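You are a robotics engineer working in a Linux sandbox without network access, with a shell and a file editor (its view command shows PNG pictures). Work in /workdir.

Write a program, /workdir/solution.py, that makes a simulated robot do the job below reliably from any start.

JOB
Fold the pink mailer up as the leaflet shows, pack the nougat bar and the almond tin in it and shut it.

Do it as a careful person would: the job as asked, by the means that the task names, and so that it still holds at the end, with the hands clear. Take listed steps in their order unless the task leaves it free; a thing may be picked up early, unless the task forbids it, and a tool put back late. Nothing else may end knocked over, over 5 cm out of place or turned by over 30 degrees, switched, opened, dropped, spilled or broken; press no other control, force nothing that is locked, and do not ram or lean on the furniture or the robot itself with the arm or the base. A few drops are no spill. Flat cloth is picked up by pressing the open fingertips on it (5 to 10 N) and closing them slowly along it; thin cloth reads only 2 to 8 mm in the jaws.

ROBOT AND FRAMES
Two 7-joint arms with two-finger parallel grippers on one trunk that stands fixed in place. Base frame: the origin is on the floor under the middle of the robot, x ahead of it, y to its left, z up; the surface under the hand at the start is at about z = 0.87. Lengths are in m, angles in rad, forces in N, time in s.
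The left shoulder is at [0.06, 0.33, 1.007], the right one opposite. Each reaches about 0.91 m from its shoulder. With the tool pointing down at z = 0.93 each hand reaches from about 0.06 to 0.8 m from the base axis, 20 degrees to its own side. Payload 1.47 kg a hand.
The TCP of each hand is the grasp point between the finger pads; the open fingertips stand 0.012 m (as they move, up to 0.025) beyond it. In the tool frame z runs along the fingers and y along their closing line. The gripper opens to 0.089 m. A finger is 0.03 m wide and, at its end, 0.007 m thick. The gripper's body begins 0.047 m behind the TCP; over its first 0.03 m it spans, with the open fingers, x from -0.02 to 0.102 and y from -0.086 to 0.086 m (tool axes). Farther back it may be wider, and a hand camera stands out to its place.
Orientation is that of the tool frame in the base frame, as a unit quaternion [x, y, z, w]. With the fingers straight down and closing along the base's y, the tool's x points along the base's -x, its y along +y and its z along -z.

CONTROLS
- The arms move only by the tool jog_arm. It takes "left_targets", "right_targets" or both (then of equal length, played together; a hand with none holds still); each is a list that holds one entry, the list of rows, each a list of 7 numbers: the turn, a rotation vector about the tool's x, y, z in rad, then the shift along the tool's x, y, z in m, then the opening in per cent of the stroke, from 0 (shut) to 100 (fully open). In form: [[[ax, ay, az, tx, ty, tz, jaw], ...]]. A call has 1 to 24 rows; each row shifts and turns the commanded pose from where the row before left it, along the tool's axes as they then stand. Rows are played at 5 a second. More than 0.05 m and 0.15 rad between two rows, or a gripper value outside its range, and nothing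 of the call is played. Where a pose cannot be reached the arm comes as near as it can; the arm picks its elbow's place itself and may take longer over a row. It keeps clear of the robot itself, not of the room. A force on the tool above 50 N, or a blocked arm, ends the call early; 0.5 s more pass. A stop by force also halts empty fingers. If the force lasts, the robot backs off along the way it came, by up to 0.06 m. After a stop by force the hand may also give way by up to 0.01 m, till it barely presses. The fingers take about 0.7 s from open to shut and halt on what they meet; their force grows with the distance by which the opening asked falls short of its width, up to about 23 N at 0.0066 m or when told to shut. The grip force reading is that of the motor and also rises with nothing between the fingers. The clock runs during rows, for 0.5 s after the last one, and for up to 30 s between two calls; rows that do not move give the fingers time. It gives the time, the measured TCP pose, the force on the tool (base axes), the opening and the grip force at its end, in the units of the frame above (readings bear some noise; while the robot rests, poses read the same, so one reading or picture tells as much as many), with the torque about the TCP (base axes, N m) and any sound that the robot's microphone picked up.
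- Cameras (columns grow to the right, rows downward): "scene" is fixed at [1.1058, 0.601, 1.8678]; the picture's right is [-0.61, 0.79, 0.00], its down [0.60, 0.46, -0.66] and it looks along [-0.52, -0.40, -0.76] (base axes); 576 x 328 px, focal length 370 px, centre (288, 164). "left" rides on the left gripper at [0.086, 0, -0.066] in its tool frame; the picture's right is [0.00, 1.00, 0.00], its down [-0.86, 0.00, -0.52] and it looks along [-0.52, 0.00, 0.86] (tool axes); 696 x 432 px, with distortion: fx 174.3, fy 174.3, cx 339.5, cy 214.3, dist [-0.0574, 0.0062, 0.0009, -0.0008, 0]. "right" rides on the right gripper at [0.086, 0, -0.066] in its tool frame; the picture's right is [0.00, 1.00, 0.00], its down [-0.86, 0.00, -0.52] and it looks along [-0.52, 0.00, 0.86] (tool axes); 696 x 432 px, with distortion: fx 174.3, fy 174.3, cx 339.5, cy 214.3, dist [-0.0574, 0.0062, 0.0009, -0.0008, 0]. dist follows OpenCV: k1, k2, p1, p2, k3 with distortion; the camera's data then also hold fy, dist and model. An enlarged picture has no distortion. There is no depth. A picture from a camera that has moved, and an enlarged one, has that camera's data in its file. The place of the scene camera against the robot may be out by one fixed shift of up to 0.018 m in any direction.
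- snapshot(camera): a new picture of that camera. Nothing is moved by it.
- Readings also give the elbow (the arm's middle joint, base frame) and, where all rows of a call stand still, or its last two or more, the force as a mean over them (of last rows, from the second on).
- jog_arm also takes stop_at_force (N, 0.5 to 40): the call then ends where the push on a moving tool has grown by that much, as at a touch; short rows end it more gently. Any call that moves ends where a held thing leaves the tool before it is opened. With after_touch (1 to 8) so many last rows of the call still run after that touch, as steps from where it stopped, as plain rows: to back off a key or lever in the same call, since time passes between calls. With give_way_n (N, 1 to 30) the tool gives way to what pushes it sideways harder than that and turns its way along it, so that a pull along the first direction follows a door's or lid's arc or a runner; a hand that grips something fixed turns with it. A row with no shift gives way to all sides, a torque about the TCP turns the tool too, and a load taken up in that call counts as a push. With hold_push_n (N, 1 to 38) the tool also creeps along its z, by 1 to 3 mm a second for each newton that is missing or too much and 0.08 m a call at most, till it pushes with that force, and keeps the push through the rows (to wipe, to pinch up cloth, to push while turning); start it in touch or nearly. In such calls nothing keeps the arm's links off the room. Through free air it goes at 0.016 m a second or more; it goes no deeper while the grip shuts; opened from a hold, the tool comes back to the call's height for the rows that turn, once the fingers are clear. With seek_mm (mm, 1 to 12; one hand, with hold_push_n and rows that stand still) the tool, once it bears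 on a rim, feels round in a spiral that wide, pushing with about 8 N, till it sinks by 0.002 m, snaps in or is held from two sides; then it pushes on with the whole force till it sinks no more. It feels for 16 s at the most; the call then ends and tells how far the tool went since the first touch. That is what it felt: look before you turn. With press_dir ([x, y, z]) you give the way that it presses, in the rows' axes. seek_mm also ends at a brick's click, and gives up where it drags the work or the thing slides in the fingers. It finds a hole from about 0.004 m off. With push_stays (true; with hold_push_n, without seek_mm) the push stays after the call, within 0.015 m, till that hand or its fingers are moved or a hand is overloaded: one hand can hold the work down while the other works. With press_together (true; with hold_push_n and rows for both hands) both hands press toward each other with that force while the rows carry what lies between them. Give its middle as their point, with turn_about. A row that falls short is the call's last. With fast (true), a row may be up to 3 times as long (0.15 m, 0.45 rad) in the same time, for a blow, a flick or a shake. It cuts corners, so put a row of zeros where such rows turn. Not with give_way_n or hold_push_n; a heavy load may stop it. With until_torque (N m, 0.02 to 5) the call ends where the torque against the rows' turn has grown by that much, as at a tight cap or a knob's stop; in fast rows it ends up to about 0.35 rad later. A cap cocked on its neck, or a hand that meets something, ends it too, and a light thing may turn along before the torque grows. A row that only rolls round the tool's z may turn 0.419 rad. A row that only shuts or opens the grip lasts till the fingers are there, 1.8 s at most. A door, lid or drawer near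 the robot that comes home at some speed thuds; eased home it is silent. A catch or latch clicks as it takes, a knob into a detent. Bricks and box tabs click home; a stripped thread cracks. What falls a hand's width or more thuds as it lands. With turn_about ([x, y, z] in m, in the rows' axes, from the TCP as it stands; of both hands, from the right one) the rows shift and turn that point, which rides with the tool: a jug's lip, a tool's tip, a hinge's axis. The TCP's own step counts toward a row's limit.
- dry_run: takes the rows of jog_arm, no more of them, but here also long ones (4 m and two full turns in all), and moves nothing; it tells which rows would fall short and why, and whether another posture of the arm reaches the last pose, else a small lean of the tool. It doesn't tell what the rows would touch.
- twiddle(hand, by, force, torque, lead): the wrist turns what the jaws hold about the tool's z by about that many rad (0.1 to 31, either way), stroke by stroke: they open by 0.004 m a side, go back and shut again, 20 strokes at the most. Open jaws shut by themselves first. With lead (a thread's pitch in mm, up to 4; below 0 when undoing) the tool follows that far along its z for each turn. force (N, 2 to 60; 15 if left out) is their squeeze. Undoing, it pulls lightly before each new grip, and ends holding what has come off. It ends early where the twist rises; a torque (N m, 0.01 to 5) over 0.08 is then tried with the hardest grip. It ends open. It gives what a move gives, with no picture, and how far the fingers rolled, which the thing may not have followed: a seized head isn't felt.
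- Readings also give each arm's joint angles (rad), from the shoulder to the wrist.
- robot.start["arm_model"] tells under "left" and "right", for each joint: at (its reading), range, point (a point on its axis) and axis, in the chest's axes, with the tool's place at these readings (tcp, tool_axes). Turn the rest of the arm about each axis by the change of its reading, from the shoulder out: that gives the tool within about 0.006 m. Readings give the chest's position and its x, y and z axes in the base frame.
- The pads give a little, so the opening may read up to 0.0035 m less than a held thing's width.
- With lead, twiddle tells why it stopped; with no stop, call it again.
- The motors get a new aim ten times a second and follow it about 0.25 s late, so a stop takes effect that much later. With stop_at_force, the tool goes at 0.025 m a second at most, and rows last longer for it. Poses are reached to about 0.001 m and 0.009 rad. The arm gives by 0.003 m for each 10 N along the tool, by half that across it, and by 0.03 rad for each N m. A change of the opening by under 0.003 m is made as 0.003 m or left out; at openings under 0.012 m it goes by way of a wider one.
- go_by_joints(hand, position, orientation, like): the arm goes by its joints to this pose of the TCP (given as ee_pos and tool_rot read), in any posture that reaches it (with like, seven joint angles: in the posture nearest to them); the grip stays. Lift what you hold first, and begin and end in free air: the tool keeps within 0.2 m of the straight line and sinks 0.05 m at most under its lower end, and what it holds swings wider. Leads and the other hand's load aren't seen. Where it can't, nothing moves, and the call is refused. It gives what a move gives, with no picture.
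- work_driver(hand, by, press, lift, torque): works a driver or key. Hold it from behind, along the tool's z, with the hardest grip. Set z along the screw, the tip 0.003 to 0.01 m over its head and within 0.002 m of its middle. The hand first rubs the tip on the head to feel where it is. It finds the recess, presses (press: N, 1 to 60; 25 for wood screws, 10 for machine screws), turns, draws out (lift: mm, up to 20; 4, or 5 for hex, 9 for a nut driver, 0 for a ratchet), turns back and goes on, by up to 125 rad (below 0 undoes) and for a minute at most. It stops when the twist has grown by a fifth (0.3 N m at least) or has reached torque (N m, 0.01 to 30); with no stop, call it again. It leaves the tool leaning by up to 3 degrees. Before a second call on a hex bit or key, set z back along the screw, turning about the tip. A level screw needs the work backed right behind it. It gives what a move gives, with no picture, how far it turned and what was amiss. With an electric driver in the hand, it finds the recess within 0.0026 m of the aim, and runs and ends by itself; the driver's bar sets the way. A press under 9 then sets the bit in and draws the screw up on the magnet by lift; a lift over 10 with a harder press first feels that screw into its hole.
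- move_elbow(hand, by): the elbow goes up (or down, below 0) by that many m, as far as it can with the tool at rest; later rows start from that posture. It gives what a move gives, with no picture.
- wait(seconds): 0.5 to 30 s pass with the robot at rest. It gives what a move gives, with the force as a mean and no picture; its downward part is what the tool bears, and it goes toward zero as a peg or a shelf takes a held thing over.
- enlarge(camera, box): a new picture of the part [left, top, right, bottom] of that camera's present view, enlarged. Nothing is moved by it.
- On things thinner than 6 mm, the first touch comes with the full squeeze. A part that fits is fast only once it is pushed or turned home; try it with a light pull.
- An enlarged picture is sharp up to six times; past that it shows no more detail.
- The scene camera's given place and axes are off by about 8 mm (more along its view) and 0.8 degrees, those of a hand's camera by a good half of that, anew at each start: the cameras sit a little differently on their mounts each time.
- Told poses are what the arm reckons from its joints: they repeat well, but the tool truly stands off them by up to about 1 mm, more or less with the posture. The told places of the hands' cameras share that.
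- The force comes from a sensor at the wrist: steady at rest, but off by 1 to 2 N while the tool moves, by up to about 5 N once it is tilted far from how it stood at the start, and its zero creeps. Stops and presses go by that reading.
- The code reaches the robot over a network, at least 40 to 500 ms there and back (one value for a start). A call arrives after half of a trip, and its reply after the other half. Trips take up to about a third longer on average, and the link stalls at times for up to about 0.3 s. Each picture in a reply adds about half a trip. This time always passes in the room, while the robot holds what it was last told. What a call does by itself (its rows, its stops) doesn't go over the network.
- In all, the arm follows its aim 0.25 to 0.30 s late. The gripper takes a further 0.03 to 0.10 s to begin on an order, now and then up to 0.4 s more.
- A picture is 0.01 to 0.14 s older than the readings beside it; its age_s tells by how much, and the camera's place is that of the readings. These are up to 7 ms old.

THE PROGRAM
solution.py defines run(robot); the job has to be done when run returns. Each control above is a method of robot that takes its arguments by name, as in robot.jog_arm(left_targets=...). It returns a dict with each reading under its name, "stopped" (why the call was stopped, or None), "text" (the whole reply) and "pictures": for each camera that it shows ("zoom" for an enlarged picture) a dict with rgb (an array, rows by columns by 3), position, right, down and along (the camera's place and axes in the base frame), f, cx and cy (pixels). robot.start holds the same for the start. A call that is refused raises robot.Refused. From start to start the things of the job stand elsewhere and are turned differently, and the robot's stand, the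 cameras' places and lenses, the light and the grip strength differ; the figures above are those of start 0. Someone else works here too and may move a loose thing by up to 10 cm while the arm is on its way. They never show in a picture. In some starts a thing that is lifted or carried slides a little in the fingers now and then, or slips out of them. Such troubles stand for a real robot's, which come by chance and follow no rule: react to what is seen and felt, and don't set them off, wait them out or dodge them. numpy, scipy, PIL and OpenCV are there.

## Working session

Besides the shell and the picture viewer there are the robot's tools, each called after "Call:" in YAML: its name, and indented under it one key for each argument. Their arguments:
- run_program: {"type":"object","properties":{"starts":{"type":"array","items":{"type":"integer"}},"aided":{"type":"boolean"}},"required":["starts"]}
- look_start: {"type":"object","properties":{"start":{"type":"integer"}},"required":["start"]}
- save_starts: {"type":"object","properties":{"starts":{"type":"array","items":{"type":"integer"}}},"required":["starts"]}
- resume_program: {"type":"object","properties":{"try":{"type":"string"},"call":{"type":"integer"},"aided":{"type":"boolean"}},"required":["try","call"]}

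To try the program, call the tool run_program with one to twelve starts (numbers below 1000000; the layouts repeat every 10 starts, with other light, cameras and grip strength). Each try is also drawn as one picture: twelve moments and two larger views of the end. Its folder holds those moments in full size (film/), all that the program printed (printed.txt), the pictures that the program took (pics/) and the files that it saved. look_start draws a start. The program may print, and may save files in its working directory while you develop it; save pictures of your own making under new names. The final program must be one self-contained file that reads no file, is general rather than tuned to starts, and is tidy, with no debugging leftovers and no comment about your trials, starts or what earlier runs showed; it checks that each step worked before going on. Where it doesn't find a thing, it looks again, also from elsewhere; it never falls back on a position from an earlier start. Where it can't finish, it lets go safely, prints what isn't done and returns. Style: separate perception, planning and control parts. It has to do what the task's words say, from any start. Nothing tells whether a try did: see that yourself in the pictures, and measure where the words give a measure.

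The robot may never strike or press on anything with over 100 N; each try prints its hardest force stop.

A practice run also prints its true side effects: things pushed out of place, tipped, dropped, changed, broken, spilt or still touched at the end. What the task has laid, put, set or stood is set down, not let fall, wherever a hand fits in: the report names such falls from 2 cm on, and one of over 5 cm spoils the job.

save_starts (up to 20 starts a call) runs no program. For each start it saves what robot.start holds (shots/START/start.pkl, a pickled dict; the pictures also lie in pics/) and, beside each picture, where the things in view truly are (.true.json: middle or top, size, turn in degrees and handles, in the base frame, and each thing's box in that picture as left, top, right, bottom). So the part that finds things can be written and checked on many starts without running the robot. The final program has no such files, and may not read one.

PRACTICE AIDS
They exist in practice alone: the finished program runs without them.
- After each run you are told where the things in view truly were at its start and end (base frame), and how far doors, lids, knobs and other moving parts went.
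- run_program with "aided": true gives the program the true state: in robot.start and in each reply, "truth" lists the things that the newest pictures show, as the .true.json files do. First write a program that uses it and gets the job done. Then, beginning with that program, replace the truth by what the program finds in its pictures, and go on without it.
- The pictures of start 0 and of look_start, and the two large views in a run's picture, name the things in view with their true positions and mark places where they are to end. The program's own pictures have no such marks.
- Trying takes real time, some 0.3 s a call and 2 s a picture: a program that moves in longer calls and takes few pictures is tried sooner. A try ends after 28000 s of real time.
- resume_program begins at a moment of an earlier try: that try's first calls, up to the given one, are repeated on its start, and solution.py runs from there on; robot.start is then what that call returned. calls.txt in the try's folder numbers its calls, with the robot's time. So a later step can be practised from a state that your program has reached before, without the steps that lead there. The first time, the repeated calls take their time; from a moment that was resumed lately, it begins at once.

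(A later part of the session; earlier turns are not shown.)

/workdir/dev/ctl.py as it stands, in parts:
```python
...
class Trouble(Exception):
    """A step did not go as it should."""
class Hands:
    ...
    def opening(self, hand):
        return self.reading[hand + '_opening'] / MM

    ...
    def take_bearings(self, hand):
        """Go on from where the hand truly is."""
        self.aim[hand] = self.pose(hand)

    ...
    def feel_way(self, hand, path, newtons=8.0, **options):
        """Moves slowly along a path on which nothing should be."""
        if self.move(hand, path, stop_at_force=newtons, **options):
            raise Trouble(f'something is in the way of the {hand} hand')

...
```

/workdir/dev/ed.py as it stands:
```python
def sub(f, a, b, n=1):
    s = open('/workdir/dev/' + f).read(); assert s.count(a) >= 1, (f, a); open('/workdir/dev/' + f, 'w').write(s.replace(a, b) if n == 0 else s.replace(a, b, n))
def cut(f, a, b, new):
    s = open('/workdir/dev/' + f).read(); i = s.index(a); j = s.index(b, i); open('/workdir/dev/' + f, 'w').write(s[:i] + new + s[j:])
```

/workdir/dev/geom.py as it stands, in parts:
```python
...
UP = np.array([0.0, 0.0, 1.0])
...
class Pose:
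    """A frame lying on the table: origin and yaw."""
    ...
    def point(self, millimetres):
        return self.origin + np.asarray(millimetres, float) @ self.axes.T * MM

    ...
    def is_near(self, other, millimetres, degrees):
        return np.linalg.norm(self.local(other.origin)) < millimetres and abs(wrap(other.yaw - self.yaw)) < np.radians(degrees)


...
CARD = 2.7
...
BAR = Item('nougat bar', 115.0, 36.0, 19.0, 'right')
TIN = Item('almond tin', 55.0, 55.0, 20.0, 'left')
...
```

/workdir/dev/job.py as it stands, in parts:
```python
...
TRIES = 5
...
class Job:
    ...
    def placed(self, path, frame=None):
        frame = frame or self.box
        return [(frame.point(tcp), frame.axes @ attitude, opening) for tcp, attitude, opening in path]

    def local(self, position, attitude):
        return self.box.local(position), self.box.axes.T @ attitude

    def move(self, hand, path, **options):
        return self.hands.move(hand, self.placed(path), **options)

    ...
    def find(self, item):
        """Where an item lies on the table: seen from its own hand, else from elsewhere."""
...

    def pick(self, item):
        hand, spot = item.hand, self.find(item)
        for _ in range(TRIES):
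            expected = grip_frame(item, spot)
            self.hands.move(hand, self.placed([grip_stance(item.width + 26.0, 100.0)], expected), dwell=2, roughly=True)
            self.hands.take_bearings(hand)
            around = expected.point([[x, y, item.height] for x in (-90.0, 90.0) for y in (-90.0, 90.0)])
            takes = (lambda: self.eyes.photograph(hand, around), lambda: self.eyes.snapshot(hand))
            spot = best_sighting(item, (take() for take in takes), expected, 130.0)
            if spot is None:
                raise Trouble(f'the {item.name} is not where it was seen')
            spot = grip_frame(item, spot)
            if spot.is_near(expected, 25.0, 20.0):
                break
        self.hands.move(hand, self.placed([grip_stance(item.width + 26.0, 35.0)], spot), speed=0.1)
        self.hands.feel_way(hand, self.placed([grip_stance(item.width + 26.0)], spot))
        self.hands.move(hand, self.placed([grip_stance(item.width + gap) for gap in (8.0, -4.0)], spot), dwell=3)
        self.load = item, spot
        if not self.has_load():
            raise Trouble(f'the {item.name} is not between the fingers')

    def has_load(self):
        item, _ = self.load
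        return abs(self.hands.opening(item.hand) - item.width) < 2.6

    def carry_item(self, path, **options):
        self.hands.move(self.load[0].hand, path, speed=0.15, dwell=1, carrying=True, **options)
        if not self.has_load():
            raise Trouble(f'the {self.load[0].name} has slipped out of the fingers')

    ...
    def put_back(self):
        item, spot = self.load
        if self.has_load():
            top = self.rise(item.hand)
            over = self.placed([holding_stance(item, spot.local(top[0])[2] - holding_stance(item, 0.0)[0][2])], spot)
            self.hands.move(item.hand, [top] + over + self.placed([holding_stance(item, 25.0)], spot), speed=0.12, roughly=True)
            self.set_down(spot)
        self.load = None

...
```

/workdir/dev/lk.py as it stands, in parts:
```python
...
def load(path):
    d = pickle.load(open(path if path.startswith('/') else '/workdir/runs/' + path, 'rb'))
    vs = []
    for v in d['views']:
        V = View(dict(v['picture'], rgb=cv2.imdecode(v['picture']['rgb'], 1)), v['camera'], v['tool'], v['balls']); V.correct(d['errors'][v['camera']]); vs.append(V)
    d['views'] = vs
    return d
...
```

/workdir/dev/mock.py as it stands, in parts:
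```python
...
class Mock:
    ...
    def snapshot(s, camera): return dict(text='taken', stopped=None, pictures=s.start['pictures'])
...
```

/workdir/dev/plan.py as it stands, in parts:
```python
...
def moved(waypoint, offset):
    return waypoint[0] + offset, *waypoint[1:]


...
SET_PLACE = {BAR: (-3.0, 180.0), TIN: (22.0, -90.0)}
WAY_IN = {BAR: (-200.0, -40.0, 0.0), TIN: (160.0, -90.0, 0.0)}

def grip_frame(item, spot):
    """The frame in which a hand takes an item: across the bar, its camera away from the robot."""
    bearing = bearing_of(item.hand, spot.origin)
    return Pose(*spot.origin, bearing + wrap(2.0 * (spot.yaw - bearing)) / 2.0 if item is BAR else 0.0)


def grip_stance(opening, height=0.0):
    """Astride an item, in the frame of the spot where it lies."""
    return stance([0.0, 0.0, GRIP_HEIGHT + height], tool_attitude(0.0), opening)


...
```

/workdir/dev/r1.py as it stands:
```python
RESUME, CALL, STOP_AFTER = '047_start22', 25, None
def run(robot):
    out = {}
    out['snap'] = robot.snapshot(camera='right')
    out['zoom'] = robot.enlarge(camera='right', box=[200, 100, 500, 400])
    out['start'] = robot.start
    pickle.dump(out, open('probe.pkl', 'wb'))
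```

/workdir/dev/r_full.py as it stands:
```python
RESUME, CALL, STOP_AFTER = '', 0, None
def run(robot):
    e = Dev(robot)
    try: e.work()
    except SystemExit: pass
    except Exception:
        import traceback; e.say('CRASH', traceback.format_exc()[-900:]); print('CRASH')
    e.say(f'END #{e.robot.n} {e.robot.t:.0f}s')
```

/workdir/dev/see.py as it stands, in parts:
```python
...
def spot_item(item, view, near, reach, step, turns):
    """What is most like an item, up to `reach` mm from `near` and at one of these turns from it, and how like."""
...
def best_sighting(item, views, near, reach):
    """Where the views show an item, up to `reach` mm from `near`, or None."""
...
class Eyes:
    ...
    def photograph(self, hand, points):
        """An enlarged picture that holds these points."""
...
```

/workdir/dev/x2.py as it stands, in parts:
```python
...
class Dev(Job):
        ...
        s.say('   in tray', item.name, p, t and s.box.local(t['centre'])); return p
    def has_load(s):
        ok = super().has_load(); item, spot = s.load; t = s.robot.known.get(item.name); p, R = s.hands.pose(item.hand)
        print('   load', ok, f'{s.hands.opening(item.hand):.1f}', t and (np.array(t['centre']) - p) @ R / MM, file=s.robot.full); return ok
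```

View /tmp/a.png

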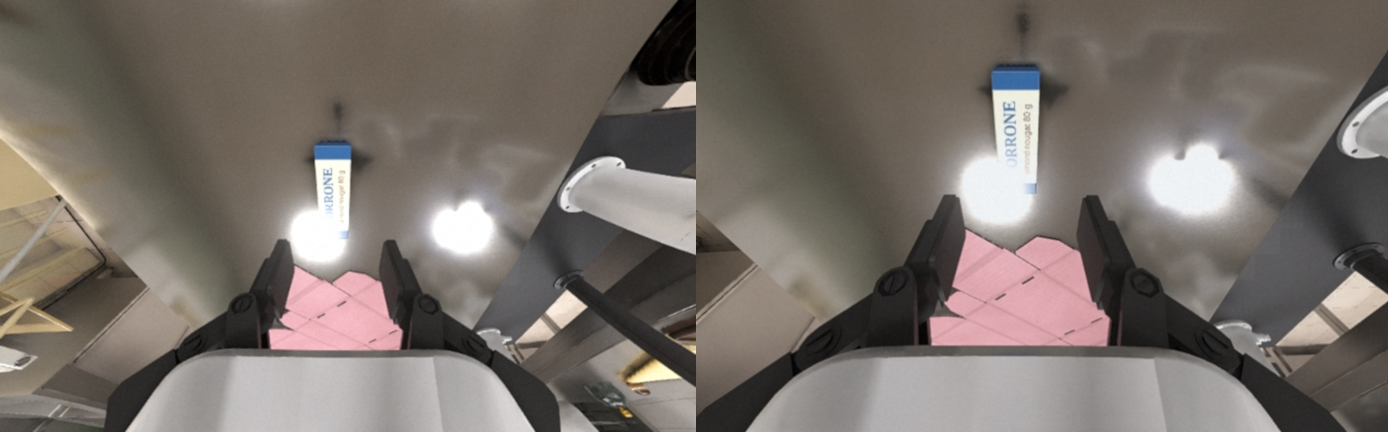

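```bash
cd /workdir/runs && for d in 04[0-9]_* 051_*; do [ -f $d/full.txt ] && echo "$d $(grep '^   load' $d/full.txt | sed 's/   load //; s/True //; s/None//' | tr -s ' ' | awk '{printf "%s;", $0}' | sed 's/\[ /[/g')" | cut -c1-330; done | head -40
```

```text
041_start10 
041_start11 
041_start12 
041_start13 
041_start14 
041_start15 
041_start16 
041_start17 
041_start18 
041_start19 
042_start12 34.4 [2.2 0.2 18.8];34.4 [2.4 0.1 19.3];
043_start11 34.4 [3.4 -0.3 17.9];34.4 [3.6 -1. 18. ];
043_start12 34.4 [4.7 -0.3 17.8];34.4 [4.4 -0. 17.2];34.4 [-1.1 0. 18.2];34.4 [-1.3 -0.2 17.9];34.4 [-2. -0.3 18.6];54.5 [-1.6 -0.6 14.7];54.5 [-1.3 -0. 15.5];54.5 [-1.5 -0.8 15.2];
043_start15 34.3 [1.9 0.1 18. ];34.3 [2.2 -0.4 17.4];
043_start17 34.3 [3.5 0. 19.3];34.3 [3.9 0.1 19.4];34.3 [-1.9 -0.6 17.4];34.3 [-2.4 -0.1 17.4];34.3 [-1.8 0.1 17.7];54.2 [-1. 0. 12.8];54.2 [-0.7 0.1 12.5];54.2 [-1.3 -0.3 12.4];
043_start19 False 31.7 [-33.5 70.4 21.5];False 31.7 [-33.5 70.4 21.5];34.6 [3.2 0.1 18.7];34.6 [2.4 0.3 18.8];34.6 [-1.5 -0. 17.1];34.6 [-1.5 0. 17.4];34.6 [-1.9 -0.1 17.1];54.4 [-2.8 0.2 12.9];54.7 [-2.9 0.1 16.1];54.7 [-2.2 0.4 15.5];
044_start12 
045_start17 
046_start17 34.3 [-2. 0.1 16.4];34.3 [-2.2 -0.1 17.1];34.3 [-2. 0.2 16.3];54.2 [-0.6 -0.2 12.8];54.2 [0.1 -0.2 12.8];54.2 [-0.7 -0.2 13.1];
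047_start20 34.4 [5.6 1. 17.7];34.4 [5.9 0.4 17.5];34.4 [-0.6 0.2 18.3];34.4 [0.2 -0.7 18.4];34.4 [-0.7 -0.1 18.5];53.6 [-0.3 -0.6 13.2];53.6 [-1.2 0.3 13.3];53.6 [-0.5 0.4 13.2];
047_start21 34.8 [-4.2 -0.1 16.9];34.8 [-3.6 0. 17.2];34.8 [-1.2 0.1 17.1];34.8 [-0.7 0.2 16.8];34.8 [-0.7 -0.2 17. ];54.5 [-1.3 0.3 14.8];54.5 [-1.3 0.1 14.9];54.5 [-0.9 0.3 14.5];
047_start22 False 31.9 [-84.8 -12.5 20.5];False 31.9 [-84.8 -12.5 20.5];34.4 [2.3 0.3 18.4];34.4 [1.7 0.9 18.4];34.4 [-0.9 0.9 17.4];34.4 [-0.9 0.3 17.2];34.4 [-0.8 -0.3 17.4];54.4 [-0.5 -0.6 12.6];54.4 [-0.2 0.3 12.7];54.4 [-0.9 -0.1 12.4];
047_start23 34.4 [1.7 -0.7 18.3];34.4 [2.2 -0.6 19.2];34.4 [-4.2 -1.3 18.6];34.4 [-4.6 0.2 18.3];34.4 [-4.4 0.6 18.1];54.4 [-3.3 0.3 15.7];54.4 [-2.5 0.2 15.2];54.4 [-3.1 0.2 14.3];
047_start24 34.4 [-5.3 -0.1 18.2];34.4 [-6. -0.4 17.9];34.4 [-1.3 -0.8 18.3];34.4 [-1.3 -0.1 18.4];34.4 [-1.8 0.4 18.9];53.6 [0.1 0.3 13.6];53.6 [-0.5 0.5 13.8];53.6 [-1. -0.1 13.6];
047_start26 34.8 [1.1 -0.7 18.1];34.8 [1. -0.8 17.5];34.8 [-0.9 -0.7 17.5];34.8 [-1.1 -0.1 16.6];34.8 [-0.9 0.1 16.9];53.5 [-1.1 0.3 14.5];53.5 [-1.1 -0.3 14.8];53.5 [-1.1 -0.1 14.2];
047_start27 34.3 [1.1 0.1 19.5];34.3 [0.6 -0.3 19. ];34.3 [-3.7 0.3 16.4];34.3 [-3.1 -0.2 16.3];34.3 [-3.3 0.3 17.3];54.5 [-2. 0.6 13.6];54.5 [-2. -0.2 14.1];54.5 [-1.5 -0.8 13.8];
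047_start28 34.4 [-2.5 -0.5 18.6];34.4 [-0.9 -1.1 17.8];34.4 [-1.2 -0.6 16.7];34.4 [-2.6 -0.2 17.3];34.4 [-2.1 -0.1 16.5];53.9 [-1.1 0.7 13.3];53.9 [-1.8 0.1 12.6];53.9 [-1.4 0.1 13.1];
048_start23 
049_start23 
051_start22 34.9 [-63.7 -1.5 18.7];34.4 [-62.3 1. 29.2];34.4 [3.2 0.3 18.6];34.4 [3.2 0.9 18.1];
051_start23 34.4 [3. -0.4 17.2];34.4 [3.1 -0.4 18. ];
```

```bash
cd /workdir/dev && cat > t7.py <<'EOF'
exec(open('lk.py').read())
for f in sorted(glob.glob('/workdir/runs/04[3-9]*/look*.pkl')):
    d0 = pickle.load(open(f,'rb'))
    if not d0['tag'].startswith('tray'): continue
    d = load(f); item = BAR if 'bar' in d['tag'] else TIN; box = Pose(*d['found'])
    near = Pose(*box.point(CARD*UP), box.yaw); out=[]
    for v in d['views']:
        rough,_ = spot_item(item, v, near, 64.0, 4.0, np.arange(0.,180.,8.))
        s,l = spot_item(item, v, rough, 10.0, 1.0, np.arange(-8.,8.1,1.))
        out.append(f'{v.camera[0]}{l:.2f}@{box.local(s.origin)[0]:.0f},{box.local(s.origin)[1]:.0f}')
    print(f[14:25], f[-6:-4], item.name[-3:], ' '.join(out))
EOF
python3 t7.py
```

```text
043_start12 37 bar r0.93@-0,-6 l0.96@2,-7 r0.37@2,-7
043_start12 38 bar r0.93@-0,-6 l0.96@2,-7 r0.37@2,-7
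043_start12 40 bar r0.87@-0,-27 l1.00@2,-28 r0.25@3,-27
043_start12 43 tin l1.20@-1,21 l0.39@-2,20 r0.03@-6,-1
043_start17 42 bar r0.85@-0,-4 l0.90@2,-5 r0.26@4,-3
043_start17 43 bar r0.85@-0,-4 l0.90@2,-5 r0.26@4,-3
043_start17 45 bar r0.85@0,-26 l0.99@2,-27 r0.18@5,-27
043_start17 48 tin l1.14@-1,22 l0.88@-0,22 r0.06@3,-59
043_start19 43 bar r0.93@-0,-6 l0.94@3,-8 r0.38@2,-7
043_start19 44 bar r0.93@-0,-6 l0.94@3,-8 r0.38@2,-7
043_start19 46 bar r0.88@0,-27 l0.97@2,-29 r0.21@3,-26
043_start19 49 tin l1.15@0,21 l0.53@-1,21 r0.03@2,-59
046_start17 12 bar r0.83@-1,-4 l0.90@1,-5 r0.18@4,3
046_start17 13 bar r0.83@-1,-4 l0.90@1,-5 r0.18@4,3
046_start17 15 bar r0.84@-1,-27 l0.97@1,-28 r0.11@5,-19
046_start17 18 tin l1.09@-0,21 l0.87@-0,22 r0.04@7,-58
047_start20 34 bar r0.60@0,-6 l0.89@0,-7 r0.19@3,4
047_start20 35 bar r0.60@0,-6 l0.89@0,-7 r0.19@3,4
047_start20 37 bar r0.69@-0,-29 l0.97@-0,-29 r0.13@6,-32
047_start20 40 tin l1.23@2,21 l0.84@2,21 r0.05@5,-54
047_start21 41 bar r0.84@-0,-7 l0.89@3,-8 r0.34@3,-7
047_start21 42 bar r0.84@-0,-7 l0.89@3,-8 r0.34@3,-7
047_start21 44 bar r0.84@1,-28 l0.94@3,-29 r0.23@4,-28
047_start21 47 tin l1.17@1,20 l0.36@-0,20 r0.04@6,-54
047_start22 40 bar r0.92@1,-7 l0.95@3,-8 r0.40@3,-7
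047_start22 41 bar r0.92@1,-7 l0.95@3,-8 r0.40@3,-7
047_start22 43 bar r0.89@1,-28 l1.00@3,-29 r0.23@4,-28
047_start22 46 tin l1.23@0,20 l0.73@0,20 r0.04@16,-54
047_start23 41 bar r0.90@1,-7 l0.95@5,-9 r0.43@3,-9
047_start23 42 bar r0.90@1,-7 l0.95@5,-9 r0.43@3,-9
047_start23 44 bar l0.94@-1,-19 r0.13@1,-39
047_start23 45 bar l0.94@-1,-19 r0.13@1,-39
047_start23 47 bar r0.83@-5,-27 l1.02@-1,-29 r0.13@3,-42
047_start23 52 tin l1.13@-1,14 l0.72@-1,14 r0.05@-47,48
047_start24 35 bar r0.89@-0,-5 l0.95@3,-6 r0.40@2,-7
047_start24 36 bar r0.89@-0,-5 l0.95@3,-6 r0.40@2,-7
047_start24 38 bar r0.85@-0,-28 l1.00@3,-29 r0.22@3,-28
047_start24 41 tin l1.21@0,20 l0.30@-2,20 r0.03@-5,-60
047_start26 37 bar r0.95@1,-7 l0.96@3,-8 r0.32@2,-7
047_start26 38 bar r0.95@1,-7 l0.96@3,-8 r0.32@2,-7
047_start26 40 bar r0.92@1,-28 l1.01@3,-29 r0.23@8,-51
047_start26 43 tin l1.21@1,20 l0.30@-1,20 r0.07@3,-51
047_start27 38 bar r0.97@1,-5 l0.97@4,-7 r0.42@2,-7
047_start27 39 bar r0.97@1,-5 l0.97@4,-7 r0.42@2,-7
047_start27 41 bar r0.89@1,-26 l0.99@4,-28 r0.22@3,-27
047_start27 44 tin l1.21@-1,19 l0.63@-1,19 r0.05@-0,-61
047_start28 37 bar r0.91@-1,-7 l0.98@3,-9 r0.35@2,-9
047_start28 38 bar r0.91@-1,-7 l0.98@3,-9 r0.35@2,-9
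047_start28 40 bar r0.86@-0,-27 l1.03@3,-28 r0.23@3,-27
047_start28 43 tin l1.24@-1,16 l0.59@-3,16 r0.03@6,-52
```

```bash
cd /workdir/dev && cp job.py job_051.py && python3 - <<'EOF'
from ed import *
cut('job.py', '    def pick(self, item):', '    def has_load(self):', '''    def look_closely(self, item, spot):
        """The frame in which to take an item, as its hand sees it from just above."""
        hand = item.hand
        for offset in PEEKS:
            expected = grip_frame(item, spot)
            self.hands.move(hand, self.placed([moved(grip_stance(item.width + 26.0, 100.0), offset)], expected), dwell=2, roughly=True)
            self.hands.take_bearings(hand)
            around = expected.point([[x, y, item.height] for x in (-90.0, 90.0) for y in (-90.0, 90.0)])
            takes = (lambda: self.eyes.photograph(hand, around), lambda: self.eyes.snapshot(hand))
            seen = best_sighting(item, (take() for take in takes), expected, 130.0)
            if seen:
                spot = grip_frame(item, seen)
                if spot.is_near(expected, 25.0, 20.0):
                    return spot
        raise Trouble(f'the {item.name} is not where it was seen')

    def pick(self, item):
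        """Takes an item by its middle: it has to show there in the fingers, or to have lain still since the try before."""
        hand, wide = item.hand, item.width + 26.0
        spot, before = self.find(item), None
        for _ in range(TRIES):
            spot = self.look_closely(item, spot)
            self.hands.move(hand, self.placed([grip_stance(wide, 35.0)], spot), speed=0.1)
            self.hands.feel_way(hand, self.placed([grip_stance(wide)], spot))
            self.hands.move(hand, self.placed([grip_stance(item.width + gap) for gap in (8.0, -4.0)], spot), dwell=3)
            seen = best_sighting(item, [self.eyes.snapshot(hand)], spot, 70.0) or before
            if self.grips(item) and seen and np.linalg.norm(spot.local(seen.origin)) < item.length / 7.0:
                self.load = item, spot
                return
            self.hands.move(hand, self.placed([grip_stance(wide)], spot), dwell=3)
            self.hands.move(hand, self.placed([grip_stance(wide, 50.0)], spot), speed=0.1)
            before = spot
        raise Trouble(f'the {item.name} does not come between the fingers')

''')
cut('job.py', '    def has_load(self):', '    def carry_item(', '''    def grips(self, item):
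        return abs(self.hands.opening(item.hand) - item.width) < 2.6

''')
sub('job.py', '''        self.hands.move(self.load[0].hand, path, speed=0.15, dwell=1, carrying=True, **options)
        if not self.has_load():
            raise Trouble(f'the {self.load[0].name} has slipped out of the fingers')''', '''        item, _ = self.load
        self.hands.move(item.hand, path, speed=0.15, dwell=1, carrying=True)
        if not self.grips(item):
            raise Trouble(f'the {item.name} has slipped out of the fingers')''')
sub('job.py', 'def carry_item(self, path, **options):', 'def carry_item(self, path):')
sub('job.py', '        if self.has_load():\n            top', '        if self.grips(item):\n            top')
sub('plan.py', "WAY_IN = {BAR:", "PEEKS = np.array([(0.0, 0.0, 0.0), (0.0, -45.0, 0.0), (40.0, 0.0, 0.0), (30.0, -30.0, 30.0), (0.0, 0.0, 0.0)])\nWAY_IN = {BAR:")
sub('x2.py', '''    def has_load(s):
        ok = super().has_load(); item, spot = s.load; t =''', '''    def grips(s, item):
        ok = super().grips(item); t =''')
EOF
grep -n "has_load" *.py | grep -v job_0 | grep -v job_old; cat mock.py | head -60; cat mk.sh
```

```text
"""kinematic stand-in for the robot: catches crashes and too long rows before a real run"""
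import pickle, sys, os, numpy as np
from scipy.spatial.transform import Rotation as R
os.makedirs('/tmp/mock', exist_ok=True); os.chdir('/tmp/mock')
S = {}; exec(open('/workdir/solution.py').read(), S)
FAIL = float(sys.argv[1]) if len(sys.argv) > 1 else 0; rng = np.random.default_rng(int(sys.argv[2]) if len(sys.argv) > 2 else 0)
def stack():
    f = sys._getframe(); out = {}
    while f: out.setdefault(f.f_code.co_name, f.f_locals); f = f.f_back
    return out
Shape, Pose = S['Shape'], S['Pose']; W = dict(strokes=0)
def fit(views, shape, outcomes, swept, locked):
    box = shape.box
    if 'to_wall_station' in stack():
        W['strokes'] += 1
        if W['strokes'] > 1: box = S['WALL_STATION'][stack()['to_wall_station']['wall']]
    return Shape(box, {**shape.angles, **(outcomes[0] if outcomes and rng.random() > 8 * FAIL else {})})
def sight(item, views, near, reach):
    next(iter(views), None); st = stack()
    if 'in_tray' in st: return Pose(*near.point([0, -29 if item.length > 99 else 22, 0]), near.yaw)
    if 'bar_parked' in st: return S['BAR_PARKING']
    return near if reach < 200 else Pose(.64, .3 if item.hand == 'left' else -.3, .87, .3)
S.update(fit_mailer=fit, coverage=lambda *a: .9, search=lambda v, s, *a: Shape(Pose(.58, .05, .87, .4), s.angles), best_sighting=sight,
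         calibrate=lambda v, s: (s, {'left': np.ones(6), 'right': np.ones(6)}), agreement=lambda *a: (1, 1))
class Mock:
    class Refused(Exception): pass
    def __init__(s):
        s.start = pickle.load(open('/workdir/shots/0/start.pkl', 'rb')); s.r = dict(s.start); s.rows = 0; s.calls = 0
    def reply(s, **k): s.calls += 1; s.r['time_s'] = s.rows / 5 + s.calls * .8; return {**s.r, 'stopped': None, 'text': 'taken', **k}
    def jog_arm(s, **k):
        st = stack()
        for h in ('left', 'right'):
            if h + '_targets' not in k: continue
            rows = k[h + '_targets'][0]; assert 1 <= len(rows) <= 24
            p = np.array(s.r[h + '_ee_pos']); Q = R.from_quat(s.r[h + '_tool_rot'])
            for row in rows:
                assert np.linalg.norm(row[:3]) <= .15 and np.linalg.norm(row[3:6]) <= .05 and 0 <= row[6] <= 100, row
                p = p + Q.apply(row[3:6]); Q = Q * R.from_rotvec(row[:3])
            o = max(row[6] * .889, 9.4 if 'squeeze_roll' in st else 3)
            if abs(o - 32) < .1 or abs(o - 51) < .1: o += 3
            s.r[h + '_ee_pos'] = p; s.r[h + '_tool_rot'] = Q.as_quat(); s.r[h + '_opening'] = o / 1000
        s.rows += len(rows)
        if rng.random() < FAIL: return s.reply(stopped='force over 50 N')
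        return s.reply(text='heard: click' if 'lock_roll' in st and 'hold_push_n' in k else 'taken')
    def go_by_joints(s, hand, position, orientation, like): s.r.update({hand + '_ee_pos': position, hand + '_tool_rot': orientation, hand + '_joint angles': like}); return s.reply()
    def wait(s, **k): s.rows += k['seconds'] * 5; return s.reply()
    def snapshot(s, camera): return dict(text='taken', stopped=None, pictures=s.start['pictures'])
    def enlarge(s, camera, box): assert box[0] < box[2] and box[1] < box[3], box; return s.reply(pictures={'zoom': s.start['pictures'][camera]})
m = Mock(); S['run'](m); print(m.calls, m.rows / 5)
if os.path.exists('log.txt'): print(open('log.txt').read()[-700:])
#!/bin/bash
cd /workdir/dev; cat geom.py see.py plan.py ctl.py job.py dbg.py x2.py r1.py > ../solution.py; python3 -m py_compile ../solution.py
```

```bash
cd /workdir/dev && cp r_full.py r1.py && ./mk.sh && python3 mock.py | tail -4 && python3 mock.py 0.01 3 | tail -3; echo "RESUME, CALL, STOP_AFTER = '', 0, 'move the bar aside'" > r1.py; tail -n +2 r_full.py >> r1.py; ./mk.sh
```

```text
== #346 772s shut the lid
#362 L43 rlr moved=[0. 0.],0  cov=0.90 lid=91 tuck=89
END #362 816s

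#397 L46 rlr moved=[0. 0.],0  cov=0.90 lid=91 tuck=89
END #397 888s
```

Call:
run_program:
  starts: [22,19]
  aided: true

```text
start 22: the program ran to its end; ended at 43 s after 26 calls; force stops 0; side effects: none; picture: runs/053_start22/film.png
truly, at the start (base frame, m): pink mailer middle [0.581, -0.102, 0.871], turned -49.0 degrees; nougat bar middle [0.625, -0.327, 0.879], turned -94.0 degrees; pink mailer inside top [0.584, -0.099, 0.873], turned -49.0 degrees; almond tin middle [0.66, 0.272, 0.88], turned 107.0 degrees; pink mailer left inner wall middle [0.458, 0.042, 0.871], turned to -0.0 degrees (shut 90.0, open 0.0); pink mailer left wall top middle [0.48, 0.016, 0.871], turned to -0.0 degrees (shut 90.0, open 0.0); pink mailer left outer wall middle [0.503, -0.011, 0.871], turned to 0.0 degrees (shut 90.0, open 0.0); mailer leaflet middle [0.483, 0.416, 1.003], turned 91.0 degrees; pink mailer left front ear middle [0.444, -0.075, 0.871], turned to 0.0 degrees (shut 90.0, open 0.0); pink mailer left back ear middle [0.575, 0.038, 0.871], turned to 0.0 degrees (shut 90.0, open 0.0); pink mailer left lid wing middle [0.648, 0.088, 0.871], turned to 0.0 degrees (shut 90.0, open 0.0)
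truly, at the end (base frame, m): pink mailer middle [0.581, -0.102, 0.871], turned -49.0 degrees; nougat bar middle [0.64, -0.542, 0.879], turned 160.0 degrees; pink mailer inside top [0.584, -0.099, 0.873], turned -49.0 degrees; almond tin middle [0.66, 0.272, 0.88], turned 107.0 degrees; pink mailer left inner wall middle [0.458, 0.042, 0.871], turned to -0.0 degrees (shut 90.0, open 0.0); pink mailer left wall top middle [0.48, 0.016, 0.871], turned to -0.0 degrees (shut 90.0, open 0.0); pink mailer right front ear middle [0.587, -0.242, 0.871], turned to 0.0 degrees (shut 90.0, open 0.0); pink mailer left outer wall middle [0.503, -0.011, 0.871], turned to 0.0 degrees (shut 90.0, open 0.0); pink mailer front wall middle [0.515, -0.159, 0.871], turned to -0.0 degrees (shut 90.0, open 0.0); mailer leaflet middle [0.483, 0.416, 1.003], turned 91.0 degrees; pink mailer left back ear middle [0.575, 0.038, 0.871], turned to 0.0 degrees (shut 90.0, open 0.0); pink mailer left front ear middle [0.444, -0.075, 0.871], turned to 0.0 degrees (shut 90.0, open 0.0); pink mailer right outer wall middle [0.66, -0.193, 0.871], turned to 0.0 degrees (shut 90.0, open 0.0); pink mailer right wall top middle [0.682, -0.219, 0.871], turned to -0.0 degrees (shut 90.0, open 0.0); pink mailer left lid wing middle [0.648, 0.088, 0.871], turned to 0.0 degrees (shut 90.0, open 0.0); pink mailer right inner wall middle [0.705, -0.245, 0.871], turned to -0.0 degrees (shut 90.0, open 0.0)
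truly, parts that move: pink mailer left inner wall turns from 90 (shut) to 0 (open) degrees: -0 at the start, -0 to -0 on the way, -0 at the end; pink mailer left wall top turns from 90 (shut) to 0 (open) degrees: -0 at the start, -0 to -0 on the way, -0 at the end; pink mailer left outer wall turns from 90 (shut) to 0 (open) degrees: 0 at the start, 0 to 0 on the way, 0 at the end; pink mailer left front ear turns from 90 (shut) to 0 (open) degrees: 0 at the start, 0 to 0 on the way, 0 at the end; pink mailer left back ear turns from 90 (shut) to 0 (open) degrees: 0 at the start, 0 to 0 on the way, 0 at the end; pink mailer left lid wing turns from 90 (shut) to 0 (open) degrees: 0 at the start, 0 to 0 on the way, 0 at the end; pink mailer right front ear turns from 90 (shut) to 0 (open) degrees: 0 at the start, 0 to 0 on the way, 0 at the end; pink mailer front wall turns from 90 (shut) to 0 (open) degrees: -0 at the start, -0 to -0 on the way, -0 at the end

start 19: the program ran to its end; ended at 42 s after 26 calls; force stops 0; side effects: none; picture: runs/053_start19/film.png
truly, at the start (base frame, m): pink mailer middle [0.571, 0.084, 0.871], turned 49.0 degrees; nougat bar middle [0.597, -0.204, 0.879], turned 16.0 degrees; pink mailer inside top [0.568, 0.087, 0.873], turned 49.0 degrees; almond tin middle [0.635, 0.418, 0.88], turned 90.0 degrees; pink mailer tuck flap middle [0.378, 0.254, 0.871], turned to 0.0 degrees (shut 90.0, open 0.0); pink mailer lid middle [0.44, 0.199, 0.871], turned to 0.0 degrees (shut 90.0, open 0.0); pink mailer right lid wing middle [0.506, 0.275, 0.871], turned to 0.0 degrees (shut 90.0, open 0.0); pink mailer left lid wing middle [0.374, 0.124, 0.871], turned to 0.0 degrees (shut 90.0, open 0.0); pink mailer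 back wall middle [0.505, 0.143, 0.871], turned to -0.0 degrees (shut 90.0, open 0.0); pink mailer right back ear middle [0.579, 0.224, 0.871], turned to -0.0 degrees (shut 90.0, open 0.0); pink mailer left back ear middle [0.434, 0.059, 0.871], turned to 0.0 degrees (shut 90.0, open 0.0); pink mailer right outer wall middle [0.651, 0.175, 0.871], turned to 0.0 degrees (shut 90.0, open 0.0); mailer leaflet middle [0.43, 0.594, 1.003], turned 93.0 degrees; pink mailer left outer wall middle [0.492, -0.006, 0.871], turned to 0.0 degrees (shut 90.0, open 0.0); pink mailer right wall top middle [0.674, 0.201, 0.871], turned to -0.0 degrees (shut 90.0, open 0.0); pink mailer left wall top middle [0.469, -0.032, 0.871], turned to -0.0 degrees (shut 90.0, open 0.0)
truly, at the end (base frame, m): pink mailer middle [0.571, 0.084, 0.871], turned 49.0 degrees; nougat bar middle [0.642, -0.54, 0.879], turned -20.0 degrees; pink mailer inside top [0.568, 0.087, 0.873], turned 49.0 degrees; almond tin middle [0.635, 0.418, 0.88], turned 90.0 degrees; pink mailer left lid wing middle [0.374, 0.124, 0.871], turned to 0.0 degrees (shut 90.0, open 0.0); pink mailer lid middle [0.44, 0.199, 0.871], turned to 0.0 degrees (shut 90.0, open 0.0); pink mailer left back ear middle [0.434, 0.059, 0.871], turned to 0.0 degrees (shut 90.0, open 0.0); pink mailer tuck flap middle [0.378, 0.254, 0.871], turned to 0.0 degrees (shut 90.0, open 0.0); pink mailer back wall middle [0.505, 0.143, 0.871], turned to -0.0 degrees (shut 90.0, open 0.0); pink mailer left outer wall middle [0.492, -0.006, 0.871], turned to 0.0 degrees (shut 90.0, open 0.0); pink mailer right lid wing middle [0.506, 0.275, 0.871], turned to 0.0 degrees (shut 90.0, open 0.0); pink mailer left wall top middle [0.469, -0.032, 0.871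], turned to -0.0 degrees (shut 90.0, open 0.0); pink mailer left inner wall middle [0.447, -0.058, 0.871], turned to -0.0 degrees (shut 90.0, open 0.0); pink mailer right back ear middle [0.579, 0.224, 0.871], turned to -0.0 degrees (shut 90.0, open 0.0); pink mailer left front ear middle [0.564, -0.055, 0.871], turned to 0.0 degrees (shut 90.0, open 0.0); pink mailer right outer wall middle [0.651, 0.175, 0.871], turned to 0.0 degrees (shut 90.0, open 0.0)
truly, parts that move: pink mailer tuck flap turns from 90 (shut) to 0 (open) degrees: 0 at the start, 0 to 0 on the way, 0 at the end; pink mailer lid turns from 90 (shut) to 0 (open) degrees: 0 at the start, 0 to 0 on the way, 0 at the end; pink mailer right lid wing turns from 90 (shut) to 0 (open) degrees: 0 at the start, 0 to 0 on the way, 0 at the end; pink mailer left lid wing turns from 90 (shut) to 0 (open) degrees: 0 at the start, 0 to 0 on the way, 0 at the end; pink mailer back wall turns from 90 (shut) to 0 (open) degrees: -0 at the start, -0 to -0 on the way, -0 at the end; pink mailer right back ear turns from 90 (shut) to 0 (open) degrees: -0 at the start, -0 to -0 on the way, -0 at the end; pink mailer left back ear turns from 90 (shut) to 0 (open) degrees: 0 at the start, 0 to 0 on the way, 0 at the end; pink mailer right outer wall turns from 90 (shut) to 0 (open) degrees: 0 at the start, 0 to 0 on the way, 0 at the end
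```

```bash
cd /workdir/dev && for s in 22 19; do sed -n '/move the bar aside/,$p' ../runs/053_start$s/full.txt | cut -c1-120; done; ls ../runs/053_start22/pics ../runs/053_start19/pics | tr '\n' ' '
```

```text
== #11 14s move the bar aside
#12 14s find:5<pick:3 snapshot off=[1.8 3.6],-0  
#13 22s look_closely:5<pick:5  r tip=[ 196.8 -111.7  105.2] F=[0 0 0] op=61.9 el=127 q=5,17,-5,91,2,72,-86 off=[1.8 3.6]
#14 22s look_closely:9<pick:5 enlarge off=[1.8 3.6],0  
#15 24s pick:6<park_bar:2  r tip=[ 200.3 -111.3   40.4] F=[0 0 0] op=61.9 el=126 q=4,20,-5,97,2,63,-86 off=[1.8 3.6],0  
#16 26s pick:7<park_bar:2  r tip=[ 200.  -111.9    5.1] F=[0 0 0] op=61.9 el=126 q=4,22,-4,100,2,58,-86 off=[1.8 3.6],0 
#17 28s pick:8<park_bar:2  r tip=[ 200.4 -111.9    4.7] F=[0 0 0] op=34.4 el=126 q=4,21,-4,100,2,58,-86 off=[1.8 3.6],0 
#18 28s pick:9<park_bar:2 snapshot off=[1.8 3.6],0  
   load True 34.4 [ 0.9 -0.1 19.3]
#19 33s carry_item:2<park_bar:3  r tip=[ 372.1 -238.5   26.1] F=[ 0  0 -1] op=34.4 el=123 q=-3,33,-23,82,13,68,-8 off=[1
   load True 34.4 [ 1.4  1.  19.7]
#20 35s set_down:3<park_bar:4  r tip=[ 372.4 -238.5    4.7] F=[0 0 0] op=34.4 el=122 q=-3,34,-23,84,13,65,-8 off=[1.8 3.
#21 36s set_down:7<park_bar:4  r tip=[ 372.  -237.2    6. ] F=[0 0 0] op=44.3 el=122 q=-3,34,-23,84,14,65,-8 off=[1.8 3.
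#22 38s set_down:9<park_bar:4  r tip=[ 372.5 -237.3   80.6] F=[0 0 0] op=44.3 el=123 q=-4,31,-23,76,12,76,-6 off=[1.8 3.
#23 41s withdraw:1<park_bar:5  r tip=[ 121.6 -283.   269. ] F=[0 0 0] op=44.3 el=126 q=5,-43,-10,133,-6,60,-2 off=[1.8 3
#24 41s look:6 enlarge off=[1.8 3.6],-0  
#25 41s look:6 enlarge off=[1.8 3.6],-0  
#25 L2 lr moved=[ 0.1 -0.4],-0 err=[-1.7 -4. ],0.0 cov=0.79 
#26 41s find:5<bar_parked:1 snapshot off=[1.7 4. ],-0  
END #26 41s
== #11 15s move the bar aside
#12 15s find:5<pick:3 snapshot off=[ 6.6 -1.8],-0  
#13 22s look_closely:5<pick:5  r tip=[-200.7 -209.1  103.9] F=[0 0 0] op=62.1 el=128 q=2,14,13,95,-3,71,-3 off=[ 6.5 -1.
#14 22s look_closely:9<pick:5 enlarge off=[ 6.5 -1.8],-0  
#15 24s pick:6<park_bar:2  r tip=[-196.1 -209.5   40. ] F=[0 0 0] op=62.1 el=127 q=2,17,12,102,-4,61,-1 off=[ 6.5 -1.8],
#16 26s pick:7<park_bar:2  r tip=[-196.2 -208.6    5.4] F=[0 0 0] op=62.1 el=127 q=3,19,12,105,-5,56,-1 off=[ 6.5 -1.8],
#17 28s pick:8<park_bar:2  r tip=[-196.  -209.2    5.4] F=[ 0  0 -1] op=34.6 el=127 q=3,19,12,104,-5,57,-1 off=[ 6.5 -1.
#18 28s pick:9<park_bar:2 snapshot off=[ 6.5 -1.8],-0  
   load True 34.6 [ 1.7 -0.1 19. ]
#19 32s carry_item:2<park_bar:3  r tip=[-420.6 -462.7   24.5] F=[ 0  0 -1] op=34.6 el=123 q=-17,31,-3,83,2,66,-1 off=[ 6
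   load True 34.6 [ 2.1 -0.  18.1]
#20 34s set_down:3<park_bar:4  r tip=[-419.5 -462.8    3.5] F=[0 0 0] op=34.6 el=123 q=-17,32,-3,85,2,63,-1 off=[ 6.6 -1
#21 36s set_down:7<park_bar:4  r tip=[-420.6 -462.4    4.8] F=[0 0 0] op=44.5 el=123 q=-17,32,-3,84,2,65,-1 off=[ 6.6 -1
#22 38s set_down:9<park_bar:4  r tip=[-420.3 -462.6   79.3] F=[0 0 0] op=44.5 el=123 q=-17,30,-4,75,2,76,-1 off=[ 6.6 -1
#23 41s withdraw:1<park_bar:5  r tip=[-429.6 -208.9  269.9] F=[ 0 -1 -1] op=44.5 el=126 q=-12,-42,1,132,7,61,-13 off=[ 6
#24 41s look:6 enlarge off=[ 6.6 -1.8],-0  
#25 41s look:6 enlarge off=[ 6.6 -1.8],-0  
#25 L2 lr moved=[0.1 0.1],-0 err=[-6.5  1.9],0.4 cov=0.95 
#26 41s find:5<bar_parked:1 snapshot off=[ 6.5 -1.9],-0  
END #26 41s
../runs/053_start19/pics: 000_left.json 000_left.png 000_right.json 000_right.png 000_scene.json 000_scene.png 010_left.json 010_left.png 011_right.json 011_right.png 012_zoom.json 012_zoom.png 013_zoom.json 013_zoom.png 015_right.json 015_right.png 017_zoom.json 017_zoom.png 022_right.json 022_right.png 030_zoom.json 030_zoom.png 031_zoom.json 031_zoom.png 032_right.json 032_right.png  ../runs/053_start22/pics: 000_left.json 000_left.png 000_right.json 000_right.png 000_scene.json 000_scene.png 010_left.json 010_left.png 011_right.json 011_right.png 012_zoom.json 012_zoom.png 013_zoom.json 013_zoom.png 015_right.json 015_right.png 018_zoom.json 018_zoom.png 023_right.json 023_right.png 031_zoom.json 031_zoom.png 032_zoom.json 032_zoom.png 033_right.json 033_right.png 
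```

```bash
cd /workdir/dev && python3 -c "
import cv2,numpy as np
ims=[cv2.imread(f) for f in ('../runs/053_start22/pics/023_right.png','../runs/053_start19/pics/022_right.png')]
cv2.imwrite('/tmp/a.png',np.hstack(ims))"; cat ../runs/053_start22/pics/023_right.json | head -30 | tr -d ' \n'
```

```text
{"position":[0.6315,-0.2426,0.9653],"right":[0.9959,-0.0903,-0.0016],"down":[-0.0762,-0.85,0.5212],"along":[-0.0484,-0.519,-0.8535],"f":174.3,"cx":339.5,"cy":214.3,"fy":174.3,"dist":[-0.0574,0.0062,0.0009,-0.0008,0],"model":"radial","age_s":0.053}
```

View /tmp/a.png

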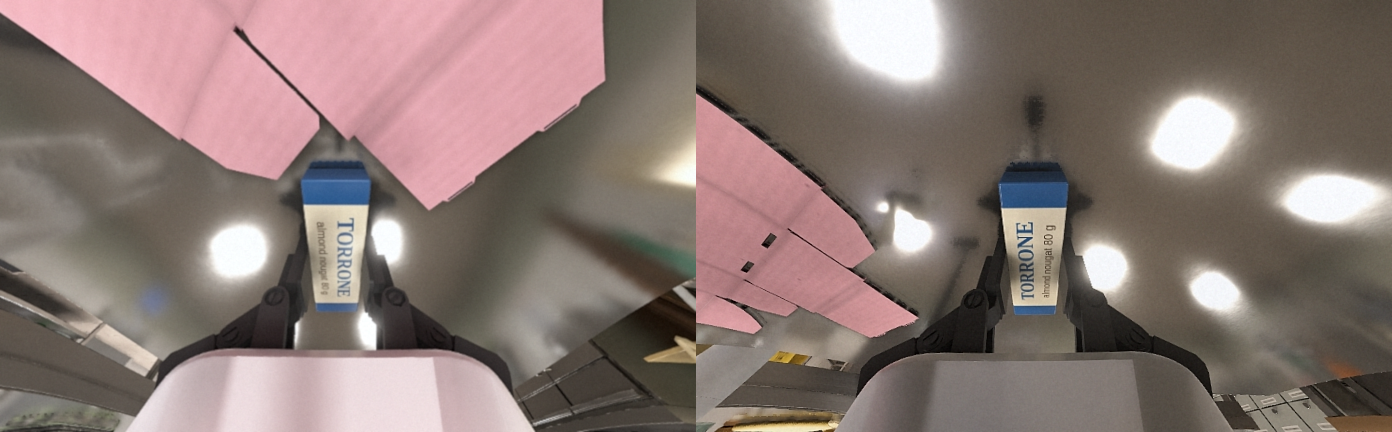

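```bash
cd /workdir/dev && cp r_full.py r1.py && ./mk.sh
cat sm.sh
```

```text
#!/bin/bash
# brief digest of run folders
for d in /workdir/runs/$1_start*; do echo "--- $(basename $d) $(tail -1 $d/log.txt)"; grep -E "TROUBLE|NOT DONE|!!|CRASH|Error" $d/log.txt | grep -vE "hardest press of base, trunk or arm so far: [0-9]* N$|heard: click, click$" | cut -c1-${2:-190}; done
```

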